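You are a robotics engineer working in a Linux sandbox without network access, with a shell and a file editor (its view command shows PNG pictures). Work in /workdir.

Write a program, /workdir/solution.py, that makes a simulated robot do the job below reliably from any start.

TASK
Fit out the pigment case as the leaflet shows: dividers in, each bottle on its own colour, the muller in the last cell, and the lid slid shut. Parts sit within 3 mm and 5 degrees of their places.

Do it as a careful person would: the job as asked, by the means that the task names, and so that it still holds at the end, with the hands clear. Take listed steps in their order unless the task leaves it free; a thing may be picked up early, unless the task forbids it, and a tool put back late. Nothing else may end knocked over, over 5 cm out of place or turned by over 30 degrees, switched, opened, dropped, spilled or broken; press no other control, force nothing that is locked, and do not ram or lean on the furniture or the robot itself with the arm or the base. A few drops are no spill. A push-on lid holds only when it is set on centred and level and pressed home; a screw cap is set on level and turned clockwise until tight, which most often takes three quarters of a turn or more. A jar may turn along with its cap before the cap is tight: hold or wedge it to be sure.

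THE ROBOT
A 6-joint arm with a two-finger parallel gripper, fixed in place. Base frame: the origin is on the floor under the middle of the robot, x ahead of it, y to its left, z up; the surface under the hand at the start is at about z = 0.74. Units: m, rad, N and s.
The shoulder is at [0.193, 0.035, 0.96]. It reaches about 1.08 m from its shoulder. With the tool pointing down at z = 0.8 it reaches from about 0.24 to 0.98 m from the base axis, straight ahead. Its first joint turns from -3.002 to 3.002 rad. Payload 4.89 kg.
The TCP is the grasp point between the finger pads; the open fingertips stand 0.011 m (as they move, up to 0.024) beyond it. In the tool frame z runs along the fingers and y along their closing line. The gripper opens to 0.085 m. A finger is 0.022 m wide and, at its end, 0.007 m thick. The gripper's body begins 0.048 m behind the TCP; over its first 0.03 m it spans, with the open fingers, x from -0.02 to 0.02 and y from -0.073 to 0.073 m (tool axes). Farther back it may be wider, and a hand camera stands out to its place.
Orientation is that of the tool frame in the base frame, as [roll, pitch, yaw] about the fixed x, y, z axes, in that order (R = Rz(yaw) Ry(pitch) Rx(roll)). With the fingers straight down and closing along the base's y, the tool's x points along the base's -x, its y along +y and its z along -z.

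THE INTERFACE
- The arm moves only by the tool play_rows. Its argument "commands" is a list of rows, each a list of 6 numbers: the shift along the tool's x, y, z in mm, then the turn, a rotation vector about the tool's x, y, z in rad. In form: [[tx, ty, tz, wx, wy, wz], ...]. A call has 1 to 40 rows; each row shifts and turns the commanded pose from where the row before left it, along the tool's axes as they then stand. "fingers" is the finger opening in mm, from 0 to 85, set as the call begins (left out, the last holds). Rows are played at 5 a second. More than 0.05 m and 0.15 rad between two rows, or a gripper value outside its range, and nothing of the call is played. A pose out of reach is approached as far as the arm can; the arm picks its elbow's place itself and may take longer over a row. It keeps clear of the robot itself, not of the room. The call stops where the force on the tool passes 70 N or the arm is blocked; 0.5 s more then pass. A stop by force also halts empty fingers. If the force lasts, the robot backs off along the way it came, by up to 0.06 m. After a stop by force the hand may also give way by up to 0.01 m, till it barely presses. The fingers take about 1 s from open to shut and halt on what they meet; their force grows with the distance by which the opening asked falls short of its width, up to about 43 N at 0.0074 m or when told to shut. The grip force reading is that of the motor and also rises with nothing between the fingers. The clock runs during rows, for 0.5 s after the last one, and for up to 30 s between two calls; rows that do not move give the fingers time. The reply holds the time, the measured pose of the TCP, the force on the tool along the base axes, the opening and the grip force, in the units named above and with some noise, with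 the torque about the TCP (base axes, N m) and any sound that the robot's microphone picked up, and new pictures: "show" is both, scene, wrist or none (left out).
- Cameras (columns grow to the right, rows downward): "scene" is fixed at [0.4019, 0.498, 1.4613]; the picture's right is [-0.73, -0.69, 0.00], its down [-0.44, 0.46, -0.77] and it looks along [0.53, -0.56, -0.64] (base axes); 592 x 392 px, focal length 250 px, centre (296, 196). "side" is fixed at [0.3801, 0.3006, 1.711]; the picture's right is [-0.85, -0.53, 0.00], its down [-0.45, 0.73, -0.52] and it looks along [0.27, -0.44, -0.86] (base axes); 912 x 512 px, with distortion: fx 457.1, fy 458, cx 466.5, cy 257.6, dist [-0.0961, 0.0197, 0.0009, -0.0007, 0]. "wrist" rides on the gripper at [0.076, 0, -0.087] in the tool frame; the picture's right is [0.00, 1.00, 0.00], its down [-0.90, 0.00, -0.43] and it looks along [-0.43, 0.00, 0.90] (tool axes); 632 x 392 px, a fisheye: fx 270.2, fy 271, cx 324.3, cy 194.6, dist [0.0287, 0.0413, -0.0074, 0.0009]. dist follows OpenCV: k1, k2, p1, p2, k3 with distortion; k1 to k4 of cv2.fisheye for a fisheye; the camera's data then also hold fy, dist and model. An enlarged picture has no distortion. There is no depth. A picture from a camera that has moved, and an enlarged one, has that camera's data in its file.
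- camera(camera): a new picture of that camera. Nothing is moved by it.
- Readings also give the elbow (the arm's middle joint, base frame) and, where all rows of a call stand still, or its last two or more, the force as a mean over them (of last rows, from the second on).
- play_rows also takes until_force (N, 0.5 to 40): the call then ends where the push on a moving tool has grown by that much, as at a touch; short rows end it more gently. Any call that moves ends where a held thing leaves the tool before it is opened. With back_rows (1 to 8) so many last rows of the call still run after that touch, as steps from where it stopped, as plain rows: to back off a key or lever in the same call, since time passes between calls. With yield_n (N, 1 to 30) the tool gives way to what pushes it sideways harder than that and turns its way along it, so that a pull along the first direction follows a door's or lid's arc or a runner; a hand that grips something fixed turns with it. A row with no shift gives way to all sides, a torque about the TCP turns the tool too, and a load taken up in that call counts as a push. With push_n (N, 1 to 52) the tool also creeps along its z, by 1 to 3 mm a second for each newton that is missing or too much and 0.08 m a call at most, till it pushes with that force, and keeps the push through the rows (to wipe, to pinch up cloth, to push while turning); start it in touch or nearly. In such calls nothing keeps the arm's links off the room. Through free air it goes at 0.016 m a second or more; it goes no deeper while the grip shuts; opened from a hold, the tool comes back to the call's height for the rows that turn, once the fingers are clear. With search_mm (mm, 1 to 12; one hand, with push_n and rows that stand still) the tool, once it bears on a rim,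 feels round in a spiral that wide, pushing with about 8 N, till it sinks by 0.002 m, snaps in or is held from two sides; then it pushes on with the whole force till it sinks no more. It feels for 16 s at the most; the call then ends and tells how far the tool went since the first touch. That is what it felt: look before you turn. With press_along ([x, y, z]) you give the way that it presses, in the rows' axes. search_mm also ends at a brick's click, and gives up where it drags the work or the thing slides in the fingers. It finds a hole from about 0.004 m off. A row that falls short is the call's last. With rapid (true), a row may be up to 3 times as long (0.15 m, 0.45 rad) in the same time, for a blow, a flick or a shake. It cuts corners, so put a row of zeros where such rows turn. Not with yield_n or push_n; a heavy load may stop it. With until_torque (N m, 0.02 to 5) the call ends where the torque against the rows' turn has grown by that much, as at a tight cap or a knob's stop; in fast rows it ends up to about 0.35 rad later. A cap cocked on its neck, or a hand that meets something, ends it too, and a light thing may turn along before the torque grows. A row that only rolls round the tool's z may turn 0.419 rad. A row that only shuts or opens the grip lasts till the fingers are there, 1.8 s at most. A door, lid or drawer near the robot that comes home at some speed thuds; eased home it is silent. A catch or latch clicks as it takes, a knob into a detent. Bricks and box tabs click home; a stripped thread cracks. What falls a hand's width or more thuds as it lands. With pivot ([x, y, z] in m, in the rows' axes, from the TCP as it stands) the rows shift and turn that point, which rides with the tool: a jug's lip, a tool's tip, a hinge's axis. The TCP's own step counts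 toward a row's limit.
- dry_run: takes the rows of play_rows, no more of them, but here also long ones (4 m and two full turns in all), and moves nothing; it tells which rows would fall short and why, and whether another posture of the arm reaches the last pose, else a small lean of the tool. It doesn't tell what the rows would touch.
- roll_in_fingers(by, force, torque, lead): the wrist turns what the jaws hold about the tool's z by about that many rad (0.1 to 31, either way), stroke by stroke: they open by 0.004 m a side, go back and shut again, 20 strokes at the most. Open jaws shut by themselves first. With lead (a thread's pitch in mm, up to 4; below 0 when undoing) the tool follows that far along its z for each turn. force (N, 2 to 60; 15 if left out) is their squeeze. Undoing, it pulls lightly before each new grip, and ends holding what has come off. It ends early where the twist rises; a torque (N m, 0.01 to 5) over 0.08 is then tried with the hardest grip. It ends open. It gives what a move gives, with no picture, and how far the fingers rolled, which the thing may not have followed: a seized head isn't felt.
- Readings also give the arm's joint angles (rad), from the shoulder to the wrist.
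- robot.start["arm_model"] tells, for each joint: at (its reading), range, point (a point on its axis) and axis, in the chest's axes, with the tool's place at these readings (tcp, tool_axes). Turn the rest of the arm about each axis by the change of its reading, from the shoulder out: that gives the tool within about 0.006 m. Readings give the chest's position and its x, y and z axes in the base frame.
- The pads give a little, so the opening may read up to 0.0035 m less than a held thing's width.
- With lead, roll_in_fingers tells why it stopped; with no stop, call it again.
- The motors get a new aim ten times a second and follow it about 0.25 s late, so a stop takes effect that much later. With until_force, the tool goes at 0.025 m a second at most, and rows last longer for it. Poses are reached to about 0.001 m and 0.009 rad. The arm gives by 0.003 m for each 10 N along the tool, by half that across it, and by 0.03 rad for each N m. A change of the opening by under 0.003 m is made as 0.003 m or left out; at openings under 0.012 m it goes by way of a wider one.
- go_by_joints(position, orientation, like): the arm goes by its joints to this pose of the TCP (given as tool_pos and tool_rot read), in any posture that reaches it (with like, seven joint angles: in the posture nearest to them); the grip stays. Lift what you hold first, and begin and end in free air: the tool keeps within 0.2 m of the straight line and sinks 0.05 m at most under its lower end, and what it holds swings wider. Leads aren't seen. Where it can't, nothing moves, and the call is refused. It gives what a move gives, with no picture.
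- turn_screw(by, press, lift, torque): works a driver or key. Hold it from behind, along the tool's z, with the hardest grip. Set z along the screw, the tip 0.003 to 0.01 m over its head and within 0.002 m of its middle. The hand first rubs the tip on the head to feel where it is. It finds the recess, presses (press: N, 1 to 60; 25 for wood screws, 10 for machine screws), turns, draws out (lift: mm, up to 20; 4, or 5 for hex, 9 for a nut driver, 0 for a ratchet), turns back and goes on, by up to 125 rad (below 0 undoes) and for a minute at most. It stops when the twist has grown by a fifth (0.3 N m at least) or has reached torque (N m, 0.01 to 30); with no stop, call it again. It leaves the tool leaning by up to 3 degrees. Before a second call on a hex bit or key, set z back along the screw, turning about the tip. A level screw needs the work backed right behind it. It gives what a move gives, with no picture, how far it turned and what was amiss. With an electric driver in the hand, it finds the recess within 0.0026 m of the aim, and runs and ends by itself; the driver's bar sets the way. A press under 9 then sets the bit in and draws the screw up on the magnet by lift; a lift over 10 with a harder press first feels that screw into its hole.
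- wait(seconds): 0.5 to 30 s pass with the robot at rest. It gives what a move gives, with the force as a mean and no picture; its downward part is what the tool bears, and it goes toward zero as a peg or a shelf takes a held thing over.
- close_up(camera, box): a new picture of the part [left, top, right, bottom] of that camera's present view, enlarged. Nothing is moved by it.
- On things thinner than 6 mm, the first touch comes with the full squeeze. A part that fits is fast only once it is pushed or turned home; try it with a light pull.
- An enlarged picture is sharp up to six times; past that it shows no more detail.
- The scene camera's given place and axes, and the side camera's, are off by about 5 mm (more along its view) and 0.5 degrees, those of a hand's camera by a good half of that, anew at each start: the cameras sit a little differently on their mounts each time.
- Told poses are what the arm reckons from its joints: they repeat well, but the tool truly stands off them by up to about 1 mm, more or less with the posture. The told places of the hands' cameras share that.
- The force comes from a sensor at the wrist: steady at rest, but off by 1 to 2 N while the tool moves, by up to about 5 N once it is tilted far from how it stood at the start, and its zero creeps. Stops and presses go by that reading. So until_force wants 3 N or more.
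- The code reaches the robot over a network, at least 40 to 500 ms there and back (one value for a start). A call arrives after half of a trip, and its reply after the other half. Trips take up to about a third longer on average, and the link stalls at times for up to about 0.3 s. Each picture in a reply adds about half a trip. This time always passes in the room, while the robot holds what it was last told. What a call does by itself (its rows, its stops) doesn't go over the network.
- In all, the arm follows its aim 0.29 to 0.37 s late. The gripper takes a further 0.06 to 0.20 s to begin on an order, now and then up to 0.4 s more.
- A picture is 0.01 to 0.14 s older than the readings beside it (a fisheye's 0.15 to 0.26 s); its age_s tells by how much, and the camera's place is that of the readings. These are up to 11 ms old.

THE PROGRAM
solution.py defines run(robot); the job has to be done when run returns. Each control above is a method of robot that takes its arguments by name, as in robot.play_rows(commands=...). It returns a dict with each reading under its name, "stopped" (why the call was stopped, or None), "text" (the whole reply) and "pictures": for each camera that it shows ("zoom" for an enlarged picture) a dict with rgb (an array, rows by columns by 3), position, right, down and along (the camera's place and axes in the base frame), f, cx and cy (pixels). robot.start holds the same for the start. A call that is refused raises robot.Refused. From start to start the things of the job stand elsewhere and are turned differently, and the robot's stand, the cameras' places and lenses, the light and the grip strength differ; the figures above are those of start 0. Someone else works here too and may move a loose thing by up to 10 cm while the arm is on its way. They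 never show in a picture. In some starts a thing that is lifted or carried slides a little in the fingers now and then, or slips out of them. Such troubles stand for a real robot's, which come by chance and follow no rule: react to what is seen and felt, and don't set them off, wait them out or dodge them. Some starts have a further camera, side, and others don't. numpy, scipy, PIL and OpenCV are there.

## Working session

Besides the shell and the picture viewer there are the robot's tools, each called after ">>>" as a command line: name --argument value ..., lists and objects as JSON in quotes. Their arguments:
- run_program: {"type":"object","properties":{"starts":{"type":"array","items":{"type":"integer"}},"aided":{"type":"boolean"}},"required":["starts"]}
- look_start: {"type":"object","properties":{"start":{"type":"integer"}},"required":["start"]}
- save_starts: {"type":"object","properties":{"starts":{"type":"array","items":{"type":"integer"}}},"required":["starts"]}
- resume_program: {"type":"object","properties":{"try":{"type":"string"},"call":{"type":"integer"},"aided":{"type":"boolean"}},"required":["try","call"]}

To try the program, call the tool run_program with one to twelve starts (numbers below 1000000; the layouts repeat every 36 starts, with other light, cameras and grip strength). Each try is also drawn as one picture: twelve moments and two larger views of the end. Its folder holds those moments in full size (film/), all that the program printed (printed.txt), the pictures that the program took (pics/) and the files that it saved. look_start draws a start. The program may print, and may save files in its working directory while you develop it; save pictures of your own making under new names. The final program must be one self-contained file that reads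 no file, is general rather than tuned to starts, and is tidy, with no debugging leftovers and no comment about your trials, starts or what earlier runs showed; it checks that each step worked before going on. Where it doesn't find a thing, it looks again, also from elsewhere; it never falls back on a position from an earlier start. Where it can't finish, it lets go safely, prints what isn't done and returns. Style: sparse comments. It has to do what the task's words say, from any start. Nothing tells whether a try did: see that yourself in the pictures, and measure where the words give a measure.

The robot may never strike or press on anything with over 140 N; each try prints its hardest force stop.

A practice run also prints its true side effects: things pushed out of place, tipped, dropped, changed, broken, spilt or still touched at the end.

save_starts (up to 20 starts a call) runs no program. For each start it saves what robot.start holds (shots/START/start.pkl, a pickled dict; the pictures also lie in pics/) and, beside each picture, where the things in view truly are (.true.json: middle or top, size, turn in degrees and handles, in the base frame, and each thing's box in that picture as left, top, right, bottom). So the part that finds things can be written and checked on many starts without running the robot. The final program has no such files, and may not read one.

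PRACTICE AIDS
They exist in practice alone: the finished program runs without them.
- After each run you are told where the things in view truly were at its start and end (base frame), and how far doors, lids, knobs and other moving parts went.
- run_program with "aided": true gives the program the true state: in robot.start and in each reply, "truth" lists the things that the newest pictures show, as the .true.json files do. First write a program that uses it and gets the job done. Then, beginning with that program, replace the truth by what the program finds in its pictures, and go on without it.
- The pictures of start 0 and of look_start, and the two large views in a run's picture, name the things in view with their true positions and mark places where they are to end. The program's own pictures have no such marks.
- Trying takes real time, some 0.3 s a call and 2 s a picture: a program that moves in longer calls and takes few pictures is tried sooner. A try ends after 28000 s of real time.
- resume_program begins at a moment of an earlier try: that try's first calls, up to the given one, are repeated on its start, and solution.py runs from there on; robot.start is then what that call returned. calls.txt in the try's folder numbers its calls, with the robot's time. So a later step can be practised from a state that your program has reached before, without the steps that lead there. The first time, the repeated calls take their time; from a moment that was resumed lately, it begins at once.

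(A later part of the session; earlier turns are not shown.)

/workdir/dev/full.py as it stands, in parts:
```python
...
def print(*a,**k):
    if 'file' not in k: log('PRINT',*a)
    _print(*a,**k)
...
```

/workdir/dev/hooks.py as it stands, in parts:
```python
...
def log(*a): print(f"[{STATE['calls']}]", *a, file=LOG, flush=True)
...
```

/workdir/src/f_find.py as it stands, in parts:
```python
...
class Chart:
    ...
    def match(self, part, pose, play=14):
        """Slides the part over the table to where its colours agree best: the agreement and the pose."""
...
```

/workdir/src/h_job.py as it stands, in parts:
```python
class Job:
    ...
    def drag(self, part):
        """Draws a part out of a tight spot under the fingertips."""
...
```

```bash
cd /workdir && cat > dev/br.py <<'E'
# brief story of a run: br.py RUN [from to]
import re,sys,glob
lo,hi=(int(sys.argv[2]),int(sys.argv[3])) if len(sys.argv)>2 else (0,1e9)
num=lambda s:','.join(f'{float(x):.0f}' for x in s.split())
for f in sorted(glob.glob(f'runs/{sys.argv[1]}*/log.txt')):
    out=[]; on=len(sys.argv)>2
    for l in open(f):
        m=re.match(r'\[(\d+)\] (\w+) (.*)',l)
        if not m or not lo<=int(m[1])<=hi: continue
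        c,k,r=m.groups(); v=re.findall(r'\[([^\]]*)\]',r); s=None
        if k=='DROP' or 'left the tool' in r: on=True
        if not on: continue
        if k=='DROP': s=f'\n@{c} {r[:5]}'
        elif k=='FIND':
            if not v: s='F-'
            else:
                t=re.search(r'tilt (\S+)',r)[1]; s=f'F({num(v[0])} t{float(t):.0f}'
                if len(v)>1:
                    e=max(abs(float(x)) for x in v[1].split()); tt=float(re.search(r'ttilt (\S+)',r)[1])
                    if e>3 or abs(tt-float(t))>8: s+=f' !e{e:.0f}/t{tt:.0f}@{c}'
                s+=')'
        elif k=='PLAN': s='drag('+num(v[1])+')' if r.startswith('drag') else f"w{float(re.search(r' w (\S+)',r)[1])*1000:.0f}>{num(v[0])}"
        elif k=='PRINT': s=f'"{re.sub(r".*: ","",r.split(";")[0])[-18:]}"@{c}'
        elif k=='RESULT': s=r.upper()
        if s: out.append(s)
    print('==',f.split('/')[1]); 
    for line in ' '.join(out).split('\n'):
        if line.strip(): print(line if len(line)<620 else line[:430]+' ... '+line[-180:])
E
python3 dev/br.py 024; for s in 107 100 83; do grep -B1 "passe\|70 N" runs/024_start$s/log.txt | grep play_rows | cut -c1-150 | head -2; done
```

```text
== 024_start100
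@129 short F(252,20,15 t8) w5>0,-145,-5 OK 1 w5>0,-145,-5 
@159 short F(52,-130,9 t0) w5>0,-145,-5 OK 1 w5>0,-145,-5 
@188 short F(27,-107,-6 t90) drag(0,20,0) F(27,-98,-6 t90) drag(0,20,0) F(28,-79,-6 t90) drag(-20,0,0) F(9,-79,-6 t90) drag(-20,0,0) F(-0,-78,-6 t90) drag(-20,0,0) F(-3,-78,-6 t90) drag(-20,0,0) F(-16,-78,-6 t90) drag(20,0,-0) F(-11,-78,-5 t90) drag(20,0,-0) F(2,-78,-6 t90) drag(20,0,-0) F(20,-78,-6 t90) drag(-20,-0,0) F(1,-78,-6 t90) drag(20,0,-0) F(21,-79,-6 t90) drag(-20,-0,0) FAIL F(345,30,12 t0) w5>0,-145,-5 OK 1 w5>0,-145,-5 
@354 short F(193,-5,-6 t90) w34>362,-20,49 F(345,-19,49 t90) w5>0,-145,-5 OK 2 w5>0,-145,-5 
@424 short F(233,54,-6 t90) w34>328,-20,49 "it does not go in"@534 F(-1,-145,49 t90) w5>0,-145,-5 OK 2 w5>0,-145,-5 
@576 short F(166,24,-0 t108) drag(20,1,-0) "om after the stop)"@586 F(168,26,-6 t90) w34>17,-145,49 F(-1,-144,49 t90) w5>0,-145,-5 OK 3 w5>0,-145,-5 
@658 short F(154,-14,-6 t90) w34>-17,-145,49 F(-1,-138,49 t88) w5>0,-145,-5 OK 2 "tted out and shut."@741
== 024_start105
@129 short F(213,29,-5 t90) w34>120,-233,-18 F(120,-250,-18 t90) w34>-17,-145,49 F(-0,-138,48 t90) w5>17,-145,49 "s not where it was"@175 F(-0,-137,49 t90) w5>0,-145,-5 OK 4 w5>0,-145,-5 
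@209 short F(72,-110,9 t0) w5>0,-145,-5 OK 1 w5>0,-145,-5 
@238 short F(-40,-28,5 t74 !e4/t90@244) drag(20,-0,0) F(-26,-25,2 t76 !e1/t90@255) drag(20,-0,0) F(-20,-23,1 t80 !e2/t90@266) drag(-20,-0,-0) F(-30,-24,1 t81 !e1/t90@277) drag(20,-0,0) F(-11,-22,-6 t90 !e7/t90@288) " no way to take it"@288 FAIL F(345,31,12 t0) w5>0,-145,-5 OK 1 w5>0,-145,-5 
@318 short F(183,45,9 t0) w5>0,-145,-5 OK 1 w5>0,-145,-5 
@349 short F(204,-45,-5 t90) w34>120,-233,-18 F(121,-250,-18 t90) w34>-17,-145,49 F(0,-142,44 t90 !e5/t90@397) w5>0,-145,-5 OK 3 w5>0,-145,-5 
@425 short F(255,22,9 t0) w5>0,-145,-5 OK 1 w5>0,-145,-5 
@454 short F(226,-18,-5 t90) w34>328,-20,49 F- F(347,68,40 t50 !e29/t0@491) w5>0,-145,-5 "the grip missed"@498 F(344,-12,50 t90) w5>0,-145,-5 OK 3 "tted out and shut."@520
== 024_start107
@130 short F(283,24,9 t28) drag(-19,6,0) F(276,22,7 t37) drag(-19,7,0) F(275,22,6 t50) drag(-19,7,0) F(267,20,5 t70 !e2/t56@167) w34>328,-20,49 "the grip missed"@174 F(265,15,3 t71) w34>17,-145,49 "the grip missed"@187 F(264,7,2 t65) drag(-20,-0,0) F(264,8,2 t68) drag(-20,-0,0) F(264,8,2 t68) drag(-20,-0,0) F(264,8,2 t73) w34>17,-145,49 F(-0,-147,50 t90) w5>0,-145,-5 "hing left the tool"@277 OK 10 w5>0,-145,-5 
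@288 short F(100,-91,-6 t90) w34>17,-145,49 "hing left the tool"@301 F(43,-104,16 t169) w5>-17,-145,49 F(-1,-144,49 t90) w5>0,-145,-5 OK 3 w5>0,-145,-5 
@356 short F(217,-36,9 t0) w5>0,-145,-5 OK 1 w5>0,-145,-5 
@387 short F(163,-48,43 t46) w5>0,-145,-5 OK 1 w5>0,-145,-5 
@416 short F(261,25,2 t58) drag(-19,6,0) F(258,20,-6 t90) w34>328,-20,49 F(344,-17,49 t90) w34>328,-20,49 F(344,-17,50 t90) w34>328,-20,49 F(344,-13,50 t89) w34>328,-20,49 F(345,-22,49 t90) w34>328,-20,49 F- F- F- F- "hing left the tool"@589 F(188,-8,-6 t90) w34>362,-20,49 F(345,-13,49 t90) w5>0,-145,-5 OK 9 w5>0,-145,-5 
@655 short F(224,40,-6 t90) w34>328,-20,49 F- F(344,-28,50 t90) w34>328,-20,49 F(345,-20,49 t90) w34>328,-20,49 F(345,-20,50 t91) w34>328,-20,49 F(345,-21,49 t91) w34>328,-20,49 F(345,-20,49 t91) w34>328,-20,49 F(345,-20,49 t90) w34>328,-20,49 F(345,-20,49 t90) w34>328,-20,49 F(345,-20,49 t90) w34>328,-20,49 F(344,-20,49 t90) w34>328,-20,49 F(345,-20,49 t90) w34>328,-20,49 F(344,-20,49 t90) w34>328,-20,49 FAIL F(347,28,11 t10) w5>0,-145,-5 OK 1 w5>0,-145,-5 
@911 short F(42,-120,3 t59) drag(0,-20,-0) F(43,-123,4 t59) drag(-10,-17,0) F(41,-124,4 t58) drag(-10,-17,0) F(40,-125,4 t57) drag(-10,-17,0) F(33,-113,-6 t90) drag(-20,35,0) F(17,-85,-3 t101 !e3/t90@972) drag(-17,10,0) F(6,-79,-2 t102 !e4/t90@983) drag(-20,0,0) F(-1,-77,-3 t103 !e3/t90@994) drag(20,0,-0) F(-0,-77,-4 t102 !e3/t90@1005) drag(20,0,-0) F(2,-78,-3 t100 !e3/t90@1016) drag(20,0,-0) "om after the stop)"@1022 F(9,-78,-3 t101 !e3/t90@1028) drag(20,0,-0) FAIL "tted out and shut."@1034
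== 024_start83
@125 short F(40,-0,38 t74) w34>17,-145,49 F(-1,-144,49 t90) w5>0,-145,-5 OK 2 w5>0,-145,-5 "hing left the tool"@233 F(38,-95,-6 t90) drag(-19,-5,0) F(20,-100,-6 t90) drag(19,5,-0) F(28,-97,-6 t90) drag(-19,-5,0) F(10,-102,-6 t90) drag(19,5,-0) F(16,-100,-6 t90) drag(-19,5,0) F(4,-96,-6 t90) drag(-39,-10,0) F(-11,-99,-6 t90) drag(-97,-26,0) F(-30,-104,-6 t90) drag(19,5,-0) F(-25,-102,-6 t90) drag(-19,-5,0) F(-38,-105,-6 t90) dr ... ) w5>0,-145,-5 "it does not go in"@1048 F(350,-23,21 t0) w5>0,-145,-5 "it does not go in"@1150 F(1,-250,-3 t0) w5>0,-145,-5 "om after the stop)"@1243 FAIL "tted out and shut."@1246
[1021]    . play_rows 6 {} [0.7615, -0.1248, 0.8106] F [-0.5, 0.3, -0.85] T [-0.04, -0.12, 0.03] g 0.0 22.7 
[1022]    . play_rows 28 {'fingers': 30.0} [0.761, -0.1249, 0.8426] F [-0.8, 0.1, -0.1] T [-0.04, -0.13, 0.03] g 0.03 0.3 ['stops so far: 1, the harde
[585]    . play_rows 3 {} [0.7842, 0.4501, 0.784] F [-2.29, -1.38, 7.65] T [0.05, -0.01, 0.01] g 0.0 27.4 
[586]    . play_rows 7 {'until_force': 7} [0.7869, 0.447, 0.7807] F [0.0, -0.7, 0.8] T [0.09, -0.03, -0.01] g 0.0 26.8 ['stops so far: 1, the hardest 
[1242]    . play_rows 3 {} [0.4283, -0.4964, 0.811] F [-0.63, 1.67, 4.67] T [-0.06, -0.03, 0.0] g 0.0048 31.8 
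[1243]    . play_rows 5 {'until_force': 3} [0.4279, -0.4962, 0.8109] F [0.2, 0.0, -0.2] T [-0.02, 0.0, -0.03] g 0.0048 32.3 ['stops so far: 1, the har
```

```bash
cd /workdir && python3 dev/br.py 024_start83 330 640;  python3 dev/br.py 024_start83 640 1000; awk -F'[][]' '($2>=1222 && $2<=1243)' runs/024_start83/log.txt | grep -E "play_rows|SIGHT" | sed 's/play_rows//; s/ T \[[^]]*\]//; s/until_force/uf/; s/stopped in//' | cut -c1-130; grep '^\[1243\]    ' runs/024_start83/log.txt | cut -c100-500; grep '^\[586\]    ' runs/024_start100/log.txt | cut -c100-500
```

```text
== 024_start83
F(-38,-105,-6 t90) drag(-19,-5,0) F(-52,-108,-6 t90) w34>-17,-145,49 F(-0,-144,49 t90) w5>0,-145,-5 FAIL F(345,30,12 t0) w5>0,-145,-5 "it does not go in"@488 F(347,-20,12 t0) w5>0,-145,-5 "hing left the tool"@513 F(318,30,7 t90) w34>328,30,49 F(345,39,49 t90) w34>328,30,49 F(335,78,123 t125 !e70/t90@606) w34>328,30,49 "s not where it was"@608 F(338,-18,59 t90 !e3/t90@614) w5>0,-145,-5 "s not where it was"@616 F(336,-21,57 t90) w5>0,-145,-5
== 024_start83
"it does not go in"@731 F(-1,-250,-3 t0) w5>0,-145,-5 "it does not go in"@879 F(348,-24,21 t0) w5>0,-145,-5 " place is not seen"@914 F(16,-233,-3 t0) w5>0,-145,-5
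[1222]    .  8 {'uf': 6} [0.4283, -0.495, 0.8105] F [-0.2, -0.7, 1.2] g 0.0048 32.4 [' row 3: the force on the tool ']
[1223]    .  3 {} [0.4273, -0.4951, 0.8182] F [0.38, 0.38, -0.12] g 0.0048 32.0 
[1225] SIGHT short divider slid [ 0.   0.1 -0.2  3.7  0.3 -6. ] case [0. 0. 0.] [0.89, 0.9, 0.9, 0.57] true [-21.4  -0.4  28.1] at
[1226]    .  3 {} [0.4259, -0.494, 0.8183] F [0.34, -0.02, 0.06] g 0.0048 31.9 
[1227]    .  3 {} [0.4251, -0.494, 0.8212] F [0.28, 0.54, -0.38] g 0.0048 32.2 
[1228]    .  3 {} [0.4255, -0.4931, 0.8186] F [-0.05, 0.18, 0.05] g 0.0048 31.8 
[1229]    .  8 {'uf': 4} [0.4253, -0.493, 0.8097] F [-0.1, -0.1, 1.6] g 0.0048 32.1 [' row 4: the force on the tool ']
[1230]    .  3 {} [0.4253, -0.4933, 0.8097] F [-0.41, 0.48, 5.14] g 0.0048 32.3 
[1231]    .  5 {'uf': 3} [0.4251, -0.4931, 0.8097] F [1.47, -1.94, 6.41] g 0.0048 32.5 [' row 5: the force on the tool ']
[1232]    .  7 {'uf': 6} [0.4251, -0.4932, 0.8096] F [0.0, 0.1, 1.2] g 0.0048 32.3 [' row 3: the force on the tool ']
[1233]    .  3 {} [0.4252, -0.4929, 0.8186] F [0.11, 0.18, -0.1] g 0.0048 31.8 
[1235] SIGHT short divider slid [ 0.2 -0.2 -0.2 -0.2  0.3  2.4] case [0. 0. 0.] [0.9, 0.91, 0.91, 0.63] true [-22.2   0.2  27.6] a
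[1236]    .  3 {} [0.428, -0.4963, 0.8185] F [0.08, 0.33, 0.09] g 0.0048 32.4 
[1237]    .  3 {} [0.4279, -0.4964, 0.8214] F [-0.19, 0.09, -0.18] g 0.0048 31.9 
[1238]    .  3 {} [0.4281, -0.4961, 0.8181] F [-0.05, -0.07, 0.2] g 0.0048 31.9 
[1239]    .  3 {} [0.4282, -0.4967, 0.8213] F [-0.18, 0.29, -0.45] g 0.0048 32.4 
[1240]    .  3 {} [0.4284, -0.4963, 0.8181] F [-0.35, -0.25, -0.04] g 0.0048 32.0 
[1241]    .  8 {'uf': 4} [0.4283, -0.4964, 0.8111] F [-0.1, 0.2, 0.0] g 0.0048 32.1 [' row 4: the force on the tool ']
[1242]    .  3 {} [0.4283, -0.4964, 0.811] F [-0.63, 1.67, 4.67] g 0.0048 31.8 
[1243]    .  5 {'uf': 3} [0.4279, -0.4962, 0.8109] F [0.2, 0.0, -0.2] g 0.0048 32.3 ['stops so far: 1, the hardest at 71 N', ' row
.0, -0.03] g 0.0048 32.3 ['stops so far: 1, the hardest at 71 N', 'stopped in row 3: the force on the tool passed its limit at 71 N (the readings are from after the stop); the commanded pose is now the measured one']
, -0.01] g 0.0 26.8 ['stops so far: 1, the hardest at 70 N', 'stopped in row 3: the force on the tool passed its limit at 70 N (the readings are from after the stop); the commanded pose is now the measured one']
```

```bash
cd /workdir && wc -l src/*.py && cat src/a_geom.py src/b_view.py src/c_shapes.py
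```

```text
  157 src/a_geom.py
  241 src/b_view.py
  155 src/c_shapes.py
  131 src/d_arm.py
  212 src/e_bench.py
  268 src/f_find.py
  140 src/g_plan.py
  301 src/h_job.py
 1605 total
"""Fits out the pigment case: dividers, bottles, muller, lid.

Poses are 4 x 4 matrices in the base frame. The case's own frame has its origin in the middle of
its floor, x toward the lid's mouth, y toward the leaflet and z up.
"""
import itertools
from contextlib import suppress
from functools import lru_cache
from operator import itemgetter
from typing import NamedTuple

import cv2
import numpy as np
from scipy.optimize import least_squares
from scipy.spatial import cKDTree
from scipy.spatial.transform import Rotation

MM = 0.001
DEG = np.pi / 180
X, Y, Z = np.eye(3)
first = itemgetter(0)

TABLE_HEIGHT = 0.74

# The kit, in the case's frame.
TABLE, BOARD, SILL, RIM = -0.020, -0.008, 0.0565, 0.068
INNER, OUTER = np.array([0.1035, 0.0505]), np.array([0.1145, 0.0615])
PITCH, DOT = 0.053, 0.017
CELLS = {name: np.array([(i % 4 - 1.5) * PITCH, (0.5 - i // 4) * PITCH, 0]) for i, name in enumerate(
    ["ultramarine", "malachite", "yellow ochre", "cinnabar",
     "vine black", "chalk white", "violet earth", "muller"])}
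PAINT = {"ultramarine": (40, 55, 135), "malachite": (55, 120, 95), "yellow ochre": (175, 145, 65),
         "cinnabar": (155, 55, 55), "vine black": (55, 57, 60), "chalk white": (175, 178, 180),
         "violet earth": (105, 70, 130)}
FLOOR_PAINT, RIM_PAINT = (160, 145, 115), (95, 80, 75)


class Trouble(Exception):
    """A step did not work."""


class NoWay(Trouble):
    """A step was given up before anything moved."""


def shift(x=0.0, y=0.0, z=0.0):
    pose = np.eye(4)
    pose[:3, 3] = x, y, z
    return pose


def turn(vector):
    pose = np.eye(4)
    pose[:3, :3] = cv2.Rodrigues(np.asarray(vector, float))[0]
    return pose


def nudge(six):
    return shift(*six[:3]) @ turn(six[3:])


def rotvec(pose):
    return Rotation.from_matrix(pose[:3, :3]).as_rotvec()


def six_of(pose):
    return np.r_[pose[:3, 3], rotvec(pose)]


def inv(pose):
    out = np.eye(4)
    out[:3, :3] = pose[:3, :3].T
    out[:3, 3] = -pose[:3, :3].T @ pose[:3, 3]
    return out


def apply(pose, points):
    return np.asarray(points) @ pose[:3, :3].T + pose[:3, 3]


def placed(pose, position):
    out = pose.copy()
    out[:3, 3] = position
    return out


def leant(pose, rotation):
    """The pose turned about its own origin, by a rotation in the base's axes."""
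    return placed(rotation @ pose, pose[:3, 3])


def norm(v):
    return np.linalg.norm(v, axis=-1)


def unit(v):
    return v / (norm(v)[..., None] + 1e-12)


def wrap(angle):
    return (angle + np.pi) % (2 * np.pi) - np.pi


def swing(a, b):
    """The shortest turn that takes the direction a to b."""
    axis = np.cross(a, b)
    return turn(unit(axis) * np.arctan2(norm(axis), a @ b))


def down(yaw):
    """The tool pointing straight down, with its camera on the side given by yaw."""
    return turn(Z * yaw) @ np.diag([1.0, -1, -1, 1])


def box(x, y, z, pose=np.eye(4)):
    """A box from its spans: the pose of its middle and its half sizes."""
    spans = np.array([x, y, z], float)
    return pose @ shift(*spans.mean(1)), np.abs(spans[:, 1] - spans[:, 0]) / 2


def corners(block):
    return apply(block[0], np.array(list(itertools.product((-1, 1), repeat=3))) * block[1])


def distance(block, points):
    out = np.abs(apply(inv(block[0]), points)) - block[1]
    return norm(np.maximum(out, 0)) + np.minimum(out.max(-1), 0)


def in_sight(points, eye, blocks):
    """Which points none of the boxes hides from the eye."""
    seen = np.ones(len(points), bool)
    for pose, half in blocks:
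        start, end = apply(inv(pose), points), apply(inv(pose), eye)
        cuts = [(side * (half - 0.2 * MM) - start) / (end - start + 1e-12) for side in (-1, 1)]
        seen &= np.minimum(*cuts).max(1, initial=0) >= np.maximum(*cuts).min(1, initial=1)
    return seen


def fingertip(gap):
    """How far the fingertips stand beyond the TCP."""
    return np.sqrt(0.057 ** 2 - (gap / 2 - 0.006) ** 2) - 0.033


def hand_boxes(gap):
    """Fingers, links and body in the tool's frame; the camera comes last."""
    t, h = fingertip(gap), gap / 2
    half = [(0.011, (h, h + 0.0072), (t - 0.038, t)),
            (0.0075, (h + 0.007, h + 0.0138), (t - 0.04, t - 0.006)),
            (0.0138, (h, h + 0.015), (t - 0.06, t - 0.038)),
            (0.0138, (h + 0.013, h + 0.034), (t - 0.06, t - 0.045)),
            (0.02, (h, h / 2 + 0.05), (-0.055, t - 0.056))]
    boxes = [box((-x, x), np.multiply(y, side), z) for x, y, z in half for side in (-1, 1)]
    return boxes + [box((-0.02, 0.02), (-0.073, 0.073), (-0.1, -0.048)),
                    box((-0.038, 0.038), (-0.038, 0.038), (-0.2, -0.078)),
                    box((-0.055, -0.03), (-0.025, 0.025), (-0.11, -0.056)),
                    box((0.06, 0.1), (-0.018, 0.018), (-0.118, -0.08))]


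class View:
    """A picture of the hand's camera, with the place it was taken from."""

    def __init__(self, picture, tool, gap, mount, lean):
        self.rgb = picture["rgb"].astype(np.float32)
        self.tone = np.log(cv2.GaussianBlur(self.rgb, (0, 0), 1.0) + 20)
        self.focal = np.array([picture["f"], picture.get("fy", picture["f"])])
        self.centre = np.array([picture["cx"], picture["cy"]]) - 0.5
        self.fisheye = picture["dist"] if picture.get("model") == "fisheye" else None
        axes = np.array([picture["right"], picture["down"], picture["along"]]).T
        self.told = shift(*picture["position"]) @ turn(Rotation.from_matrix(axes).as_rotvec())
        self.pose = leant(self.told, lean) @ mount
        self.tool = tool
        self.free = np.ones(self.rgb.shape[:2], np.uint8)
        for block in hand_boxes(gap + 2 * MM)[:11]:
            self.hide(apply(tool, corners((block[0], block[1] + 0.7 * MM))))

    @property
    def eye(self):
        return self.pose[:3, 3]

    def project(self, points):
        q = apply(inv(self.pose), points)
        if self.fisheye is None:
            return self.centre + self.focal * q[..., :2] / np.maximum(q[..., 2:], MM)
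        angle = np.arctan2(norm(q[..., :2]), q[..., 2])
        bent = angle * np.polyval([*self.fisheye[::-1], 1], angle ** 2)
        return self.centre + self.focal * unit(q[..., :2]) * bent[..., None]

    def hide(self, points):
        hull = cv2.convexHull(np.clip(self.project(points), -3e4, 3e4).round().astype(np.int32))
        cv2.fillConvexPoly(self.free, hull, 0)

    def shows(self, pixels):
        return sample(self.free, pixels, cv2.INTER_NEAREST, cv2.BORDER_CONSTANT) > 0

    def plan_view(self, frame, xs, ys):
        """The picture laid out on the plane z = 0 of a frame, and where that is seen."""
        gx, gy = np.meshgrid(xs, ys)
        pixels = self.project(apply(frame, np.dstack([gx, gy, 0 * gx])))
        return sample(cv2.GaussianBlur(self.rgb, (0, 0), 0.8), pixels), self.shows(pixels)

    def edges(self, points, tangents, reach):
        """For those points on a model's edges that are in view: the points, the normals of their sight
        planes, and how far along these the picture's clearest edges lie and how strong they are."""
        normals = unit(np.cross(points - self.eye, tangents))
        step = max(np.median(norm(points - self.eye)) / self.focal[0] / 2, reach / 40)
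        count = int(reach / step) + 5
        offsets = np.arange(-count, count + 1) * step
        pixels = self.project(points[:, None] + normals[:, None] * offsets[:, None])
        along = unit(self.project(points + tangents * MM) - pixels[:, count])[:, None]
        tone = np.mean([sample(self.tone, pixels + along * k) for k in (-2, 0, 2)], 0)
        shown = self.shows(pixels)
        slope = norm(tone[:, 4:] - tone[:, :-4])
        before, top, after = slope[:, :-2], slope[:, 1:-1], slope[:, 2:]
        strength = top * ((top >= before) & (top > after) & shown[:, 3:-3])
        place = offsets[3:-3] + step * np.clip(0.5 * (after - before) / (2 * top - before - after + 1e-9), -0.5, 0.5)
        best = np.argsort(-strength, 1)[:, :4]
        found = points, normals, np.take_along_axis(place, best, 1), np.take_along_axis(strength, best, 1)
        return [each[shown[:, count]] for each in found]


def sample(image, pixels, how=cv2.INTER_LINEAR, border=cv2.BORDER_REPLICATE):
    flat = pixels.reshape(-1, pixels.shape[-2], 2).astype(np.float32)
    return cv2.remap(image, flat, None, how, borderMode=border).reshape(pixels.shape[:-1] + image.shape[2:])


def fit(outline, pose, views, spread, reaches):
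    """Draws a model onto the edges in the views, from many trial poses at first.

    outline(eye) gives points and tangents of the edges seen from eye, in the model's frame, spread
    how far the pose may be off (m, rad) and reaches how far each round looks (mm). Returns the pose
    and the share of the edges that were found.
    """
    prior, stiffness, share = pose, 1 / np.square(spread), 0.0
    for reach in np.multiply(reaches, MM):
        outlines = [(view, *outline(apply(inv(pose), view.eye))) for view in views]
        found = [view.edges(apply(pose, points), tangents @ pose[:3, :3].T, reach)
                 for view, points, tangents in outlines if len(points)]
        if sum(len(each[0]) for each in found) < 12:
            return pose, 0.0
        points, normals, places, strengths = joined(found)
        normals = normals @ pose[:3, :3]
        rows = np.c_[normals, np.cross(apply(inv(pose), points), normals)]
        trust = np.clip((strengths - 0.02) / 0.04, 0, 1)
        worth = trust * strengths / (strengths + 0.1)
        off = six_of(inv(prior) @ pose)
        steps = np.random.default_rng(0).uniform(-1.7, 1.7, (150 if reach > 2.9 * MM else 1, 6)) * spread
        steps[0] = 0
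        steps *= np.minimum(1, reach / (np.abs(steps @ rows.T).max(1, keepdims=True) + 1e-12))
        for scale in np.geomspace(0.5 * reach, 0.25 * MM + 0.08 * reach, 6):
            misses = places - (steps @ rows.T)[..., None]
            pull = worth / (1 + (misses / scale) ** 2) ** 2
            pull *= pull == pull.max(2, keepdims=True)
            scores = pull.sum((1, 2)) - 0.5 * (steps + off) ** 2 @ stiffness
            left = (rows.T * pull.sum(2)[:, None]) @ rows / scale ** 2 + np.diag(stiffness)
            right = (pull * places).sum(2) @ rows / scale ** 2 - stiffness * off
            steps = np.linalg.solve(left, right[..., None])[..., 0]
        best = scores.argmax()
        pose = pose @ nudge(steps[best])
        pixel = max(norm(view.eye - pose[:3, 3]) / view.focal[0] for view in views)
        share = float((trust * (np.abs(misses[best]) < max(0.7 * MM, pixel))).max(1).sum() / (len(rows) + 5))
    return pose, share


def refit(shape, pose, views, spread, reaches, frame=None, screens=()):
    """Fits a shape behind some boxes. The spread holds in a frame: the base's axes at its middle, if none is given."""
    frame = shift(*apply(pose, shape.middle)) if frame is None else frame
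    inner = inv(frame) @ pose
    screens = [(inv(pose) @ where, half) for where, half in screens]

    def outline(eye):
        eye = apply(inv(inner), eye)
        points, tangents = shape.outline(eye)
        seen = in_sight(points, eye, screens)
        return apply(inner, points[seen]), tangents[seen] @ inner[:3, :3].T

    frame, share = fit(outline, frame, views, spread, reaches)
    return frame @ inner, share


def line(a, b, step=3 * MM):
    a, b = np.array(a, float), np.array(b, float)
    count = max(4 if step < 4 * MM else 2, int(norm(b - a) / step))
    along = (np.arange(count)[:, None] + 0.5) / count
    return a + (b - a) * along, np.tile(unit(b - a), (count, 1))


def circle(centre, radius, count):
    angle = np.arange(count) * 2 * np.pi / count
    cos, sin = np.cos(angle), np.sin(angle)
    return centre + radius * np.c_[cos, sin, 0 * cos], np.c_[-sin, cos, 0 * cos]


def rectangle(x, y, z, step=3 * MM):
    ring = [(x[0], y[0], z), (x[1], y[0], z), (x[1], y[1], z), (x[0], y[1], z)]
    return joined([line(ring[i - 1], ring[i], step) for i in range(4)])


def box_edges(block, step):
    ends = corners(block)
    return joined([line(ends[a], ends[b], step) for a in range(8) for b in range(a) if a ^ b in (1, 2, 4)])


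def wire(block, step):
    return np.r_[corners(block), box_edges(block, step)[0]]


def joined(parts):
    return tuple(np.concatenate(column) for column in zip(*parts))


def seen_in_case(points, eye):
    at_rim = points + (eye - points) * ((RIM - points[:, 2]) / (eye[2] - points[:, 2]))[:, None]
    return (np.abs(at_rim[:, :2]) < INNER - 3 * MM).all(1)


def rim_outline(eye):
    parts = []
    for (x, y), end in ((OUTER, OUTER[0]), (INNER, INNER[0])):
        parts += [line((-x, -y, RIM), (end, -y, RIM)), line((-x, y, RIM), (end, y, RIM)),
                  line((-x, -y, RIM), (-x, y, RIM))]
    return joined(parts)


def case_outline(eye):
    points, tangents = joined([circle(CELLS[name], DOT, 40) for name in PAINT])
    seen = seen_in_case(points, eye)
    return joined([(points[seen], tangents[seen]), rim_outline(eye)])


def case_likeness(view, pose):
    """How well the colours in a view agree with an empty case at this pose."""
    points, colours = [], []
    for name, cell in CELLS.items():
        points += [*circle(cell, 0.009, 6)[0], cell * X, cell - X * np.sign(cell[0]) * PITCH / 2]
        colours += [PAINT.get(name, FLOOR_PAINT)] * 6 + [FLOOR_PAINT] * 2
    seen = seen_in_case(np.array(points), apply(inv(pose), view.eye))
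    x, y = (INNER + OUTER) / 2
    rim = rectangle((-x, x), (-y, y), RIM - 3 * MM, 0.025)[0]
    pixels = view.project(apply(pose, np.r_[np.array(points)[seen], rim]))
    shown = view.shows(pixels)
    if shown[:seen.sum()].sum() < 20:
        return 0.0
    want = np.log(np.r_[np.array(colours)[seen], [RIM_PAINT] * len(rim)][shown] + 20.0)
    got = sample(view.tone, pixels)[shown]
    want, got = (a - 0.6 * a.mean(1, keepdims=True) for a in (want, got))
    return float(unit((want - want.mean(0)).ravel()) @ unit((got - got.mean(0)).ravel()))


def chroma(rgb):
    tone = np.log(np.asarray(rgb, np.float32) + 8)
    return tone - tone.mean(-1, keepdims=True)


def spot_case(view, height):
    """The case's rough pose from its coloured dots, or None."""
    xs, ys = (view.eye[i] + np.arange(-0.6, 0.6, 0.003) for i in (0, 1))
    flat, seen = view.plan_view(shift(z=height), xs, ys)
    tint = chroma(flat) - chroma(np.median(flat[seen], 0))
    spots = []
    for name in ("ultramarine", "malachite", "yellow ochre", "cinnabar", "violet earth"):
        want = chroma(PAINT[name])
        mask = seen & (unit(tint) @ unit(want) > 0.88) & (tint @ want > 0.55 * want @ want)
        _, _, stats, middles = cv2.connectedComponentsWithStats(mask.astype(np.uint8))
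        spots += [(name, np.r_[np.array([xs[0], ys[0]]) + middle * 0.003, height])
                  for middle, area in zip(middles, stats[:, 4]) if 30 < area < 200]
    best, score = None, 0.7
    for (name_a, a), (name_b, b) in itertools.combinations(spots, 2):
        apart = CELLS[name_b] - CELLS[name_a]
        if name_a != name_b and abs(norm(b - a) - norm(apart)) < 0.012:
            yaw = np.arctan2(*(b - a)[1::-1]) - np.arctan2(*apart[1::-1])
            pose = shift(*(a + b) / 2) @ turn(Z * yaw) @ shift(*-(CELLS[name_a] + apart / 2))
            likeness = case_likeness(view, pose)
            if likeness > score:
                best, score = pose, likeness
    return best


def calibrate(views, case):
    """From views of the empty case: the camera's true seat, the hand's lean and the case's pose."""
    sightings = []
    for view in views:
        pose, share = fit(case_outline, case, [view], [0.01] * 3 + [0.02] * 3, (9, 5, 2.5, 1.2, 1.2))
        if share > 0.6:
            sightings.append((view.tool, inv(view.tool) @ view.told, inv(view.pose) @ pose))
    if len(sightings) < len(views) - 1:
        raise Trouble("the case is not seen clearly")

    def unpack(x):
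        return nudge(x[:6]), turn([*x[10:], 0]), case @ nudge(np.r_[x[6:9], 0, 0, x[9]])

    def errors(x):
        mount, lean, pose = unpack(x)
        each = [six_of(inv(pose) @ leant(tool, lean) @ camera @ mount @ seen) / [0.3, 0.3, 0.4, 2, 2, 1]
                for tool, camera, seen in sightings]
        return np.r_[np.ravel(each), x[:6] / [3, 3, 4, 6, 6, 6], x[8] / 4, x[10:] / 5] / MM

    return unpack(least_squares(errors, np.zeros(12), loss="soft_l1", f_scale=2, x_scale=MM).x)


class Grasp(NamedTuple):
    """The tool's pose in a part's frame, the part's width there, how little that is liked, and whether
    it is good enough to "fit" the part, only to "lay" it down elsewhere or only to "draw" it along."""
    pose: np.ndarray
    width: float
    cost: float
    use: str = "fit"


def pinch(tip, tilt, width, cost, yaw=0, roll=0, depth=0.0):
    """A grasp from above, tilted about the closing line, with the fingertips depth beyond a point."""
    pose = shift(*tip) @ turn(X * roll * DEG) @ down(yaw * DEG) @ turn(Y * tilt * DEG)
    return Grasp(pose @ shift(z=depth - fingertip(width)), width, cost)


def by_neck(tilt, cost, aside=0.0, depth=0.0):
    """A grasp on a cork or handle, with the pads just above a bottle's collar."""
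    height = 0.039 + 0.011 * np.sin(abs(tilt) * DEG) + depth * abs(np.cos(tilt * DEG))
    return pinch((aside, 0, height), tilt, 0.022, cost, depth=depth)


class Turned:
    """A solid of revolution: the origin in the middle of its foot, z along its axis."""
    turns = np.array([turn(Z * angle * DEG) for angle in range(0, 360, 15)])
    middle, size = Z * 0.026, 0.035
    rests = [[turn(Z * yaw * DEG) @ turn(Y * tilt * DEG) for yaw in range(0, 360, 20 if tilt % 180 else 360)]
             for tilt in (0, 22, 90, 112, 55, 140, 180)]

    def __init__(self, profile, seams, waist, cork):
        self.radius, self.height = np.array(profile, float).T * MM
        self.seams = seams
        self.slope = unit(np.c_[np.diff(self.height), -np.diff(self.radius)])
        self.skin = np.concatenate([circle(Z * h, r, 16)[0] for r, h in zip(self.radius, self.height) if r])
        self.core = self.skin
        self.blocks = [box((-0.01, 0.01), (-0.01, 0.01), (0, self.height[-1]))]
        self.patches = {"own": self.skin[self.skin[:, 2] < cork - 5 * MM], "cork": self.skin[self.skin[:, 2] >= cork]}
        self.grasps = [by_neck(tilt, abs(tilt) / 12 + 150 * abs(x), x) for tilt in range(-32, 33, 8) for x in (0, -0.004, 0.004)]
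        self.grasps += [by_neck(side * tilt, 6, depth=0.006) for tilt in range(40, 120, 10) for side in (-1, 1)]
        self.grasps += [pinch(Z * waist, side * tilt, 2 * self.width(waist), 4, depth=0.3 * self.width(waist))
                        for tilt in (*range(35, 120, 5), *range(120, 170, 10)) for side in (-1, 1)]
        self.grasps += [pinch(self.middle, 0, 0.052, 10, roll=roll, depth=0.007)._replace(use="lay") for roll in (-90, 90)]

    def alike(self, pose):
        """The pose spun about its axis, beginning with its y level."""
        axis = pose[:3, 2]
        level = turn(Z * np.arctan2(axis[1], axis[0])) @ turn(Y * np.arctan2(norm(axis[:2]), axis[2]))
        return placed(level, pose[:3, 3]) @ self.turns

    def width(self, height):
        return np.interp(height, self.height + np.arange(len(self.height)) * 1e-9, self.radius, 0, 0)

    def distance(self, points):
        flat, profile = np.c_[norm(points[:, :2]), points[:, 2]], np.c_[self.radius, self.height]
        run, off = np.diff(profile, axis=0), flat[:, None] - profile[:-1]
        share = np.clip((off * run).sum(-1) / norm(run) ** 2, 0, 1)
        return norm(off - share[..., None] * run).min(1) * np.where(flat[:, 0] < self.width(flat[:, 1]), -1, 1)

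    def unhidden(self, points, eye):
        ray = points[:, None] + unit(eye - points)[:, None] * np.arange(0.002, 0.05, 0.003)[:, None]
        return (norm(ray[..., :2]) > self.width(ray[..., 2]) - 0.2 * MM).all(1)

    def outline(self, eye):
        away, bearing = np.hypot(*eye[:2]) + 1e-9, np.arctan2(eye[1], eye[0])
        lift = self.slope[:, 1] * (eye[2] - self.height[:-1]) - self.slope[:, 0] * self.radius[:-1]
        parts = []
        for i in range(1, len(self.radius) - 1):
            points, tangents = circle(Z * self.height[i], self.radius[i], int(self.radius[i] / 0.3 / MM))
            toward = points[:, :2] @ eye[:2] / self.radius[i]
            below, above = (self.slope[k, 0] * toward + lift[k] > 0 for k in (i - 1, i))
            keep = below | above if i in self.seams else below ^ above
            parts.append((points[keep], tangents[keep]))
            if abs(lift[i]) < self.slope[i, 0] * away and self.height[i + 1] - self.height[i] > 3 * MM:
                for side in (-1, 1):
                    limb = turn(Z * (bearing + side * np.arccos(-lift[i] / self.slope[i, 0] / away)))[:3, 0]
                    a, b = (limb * self.radius[k] + Z * self.height[k] for k in (i, i + 1))
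                    parts.append(line(a, b, 2 * MM / max(norm(np.cross(unit(b - a), unit(eye - a))), 0.1)))
        points, tangents = joined(parts)
        keep = self.unhidden(points, eye)
        return points[keep], tangents[keep]


class Sawn:
    """A wooden part of boxes, given by their spans in mm, with the lines that show on it."""

    def __init__(self, spans, grasps, marks=(), label=None):
        self.grasps = grasps
        self.blocks = [box(*np.multiply(each, MM)) for each in spans]
        points, tangents = joined([box_edges(block, 3 * MM) for block in self.blocks])
        free = np.sum([distance(block, points) < 0.1 * MM for block in self.blocks], 0) == 1
        self.points, self.tangents = joined([(points[free], tangents[free]), *marks])
        self.skin = np.concatenate([wire(block, 0.01) for block in self.blocks])
        bounds = box(*np.c_[points.min(0), points.max(0)])
        self.middle, self.size = bounds[0][:3, 3], norm(bounds[1])
        inside = np.maximum(bounds[1] - [0.004, 0.004, 0], 0)
        self.core = np.clip(self.skin, self.middle - inside, self.middle + inside)
        grid = np.array([(x, 0, z) for z in (4, 8, 12, 22, 26, 30) for x in range(-105, 106)]) * MM
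        self.face = grid[self.distance(grid) < -2.4 * MM][::5]
        self.notches = grid[(self.distance(grid) > 2.9 * MM) & (distance(bounds, grid) < 0)]
        self.turns = [np.eye(4)] if label else [np.eye(4), turn(Z * np.pi)]
        self.patches = {"own": label[0]} if label else {}
        self.rests = [[turn(Z * (yaw + half) * DEG) for yaw in range(0, 180, 4)] for half in (0, 180) if label]

    def alike(self, pose):
        return [pose @ other for other in self.turns]

    def distance(self, points):
        return np.min([distance(block, points) for block in self.blocks], 0)

    def outline(self, eye):
        keep = in_sight(self.points, eye, self.blocks)
        return self.points[keep], self.tangents[keep]


def by_edges(x, tilt, skew, depth, cost):
    """A grasp across a divider, about its middle line, skewed by so many degrees against its face."""
    sin, cos = np.sin(abs(skew) * DEG), np.cos(skew * DEG)
    height = 0.011 * np.sin(abs(tilt) * DEG) - 0.017 * sin + 0.0025 * cos - depth
    grasp = pinch((x, 0, height), tilt, 0.034 * cos + 0.005 * sin, cost + abs(skew) / 10 - 200 * depth)
    return grasp._replace(pose=turn(X * skew * DEG) @ grasp.pose, use="lay" if skew else "fit")


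def divider(pieces, spots, seams=()):
    """Held by its faces, or when fallen by its edges. Near the limit of the reach it is leant over
    within its rack's play, and beyond that the pads' corners nip it just enough to draw it nearer."""
    grasps = [pinch((x * MM, 0, 0.022), tilt, 0.005, cost + abs(tilt) / 10)
              for x, cost in spots for tilt in range(-55, 56, 5)]
    for side, tilt in itertools.product((-1, 1), (30, 35, 40, 44)):
        x = min(spots)[0] * MM
        grasps += [pinch((x, -side * 0.018 * roll * DEG, 0.024), tilt, 0.005, 6 + roll, roll=side * roll)
                   for roll in (4, 7)]
        grasps += [pinch((x, -side * 3.3 * MM, 0.0335), tilt, 0.005, 10 + roll, roll=side * roll)._replace(use="draw")
                   for roll in (11, 14, 17, 20)]
    for (x, cost), tilt in itertools.product(spots, (-55, -45, -30, 0, 30, 45, 55)):
        fallen = [(180, pinch((x * MM, 0, 0.005), tilt, 0.005, cost + 8))]
        fallen += [(roll, by_edges(x * MM, tilt, skew, depth * MM, cost + 9)) for roll in (-90, 90)
                   for skew, depth in ((0, 3.4), (0, 8), (-15, 3.2), (15, 3.2), (-30, 2.8), (30, 2.8))]
        grasps += [grasp._replace(pose=shift(z=0.017) @ turn(X * roll * DEG) @ grasp.pose) for roll, grasp in fallen]
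    marks = [line((x * MM, -2 * MM, 0.034), (x * MM, 2 * MM, 0.034)) for x in seams]
    return Sawn([(x, (-2.5, 2.5), z) for x, z in pieces], grasps, marks)


BOTTLE = Turned([(0, 0), (19.8, 0), (22, 3), (22, 26), (19, 29.5), (13, 34), (13, 38), (11, 38), (11.3, 51.3),
                 (10.6, 52), (0, 52)], seams=(5, 7, 8), waist=0.016, cork=0.0379)
MULLER = Turned([(0, 0), (20.3, 0), (22, 4.8), (21.8, 12.3), (11, 26), (11.2, 50.3), (8.5, 52), (0, 52)],
                seams=(), waist=0.036, cork=np.inf)
LONG = divider([((-107, 107), (0, 17))] + [(x, (17, 34)) for x in ((-107, -56), (-50, -3), (3, 50), (56, 107))],
               [(-26, 0), (26, 0.5), (-80, 3), (80, 3.5)])
SHORT = divider([((-54, -4), (0, 34)), ((-4, 4), (17, 34)), ((4, 54), (0, 34))],
                [(-22, 0), (22, 0.5), (-43, 1), (43, 1.5)], seams=(-4, 4))
LABEL = rectangle((-0.095, 0.055), (-0.0425, 0.0425), 0.003)
LID = Sawn([((-111, 111), (-54, 54), (-3, 3)), ((68, 86), (-20, 20), (3, 23))],
           [pinch((0.077, 0, 0.0055 + 0.011 * np.sin(abs(tilt) * DEG)), tilt, 0.018, abs(tilt) / 10, yaw)
            for tilt in range(-40, 41, 5) for yaw in (-90, 90)], [LABEL], LABEL)
```

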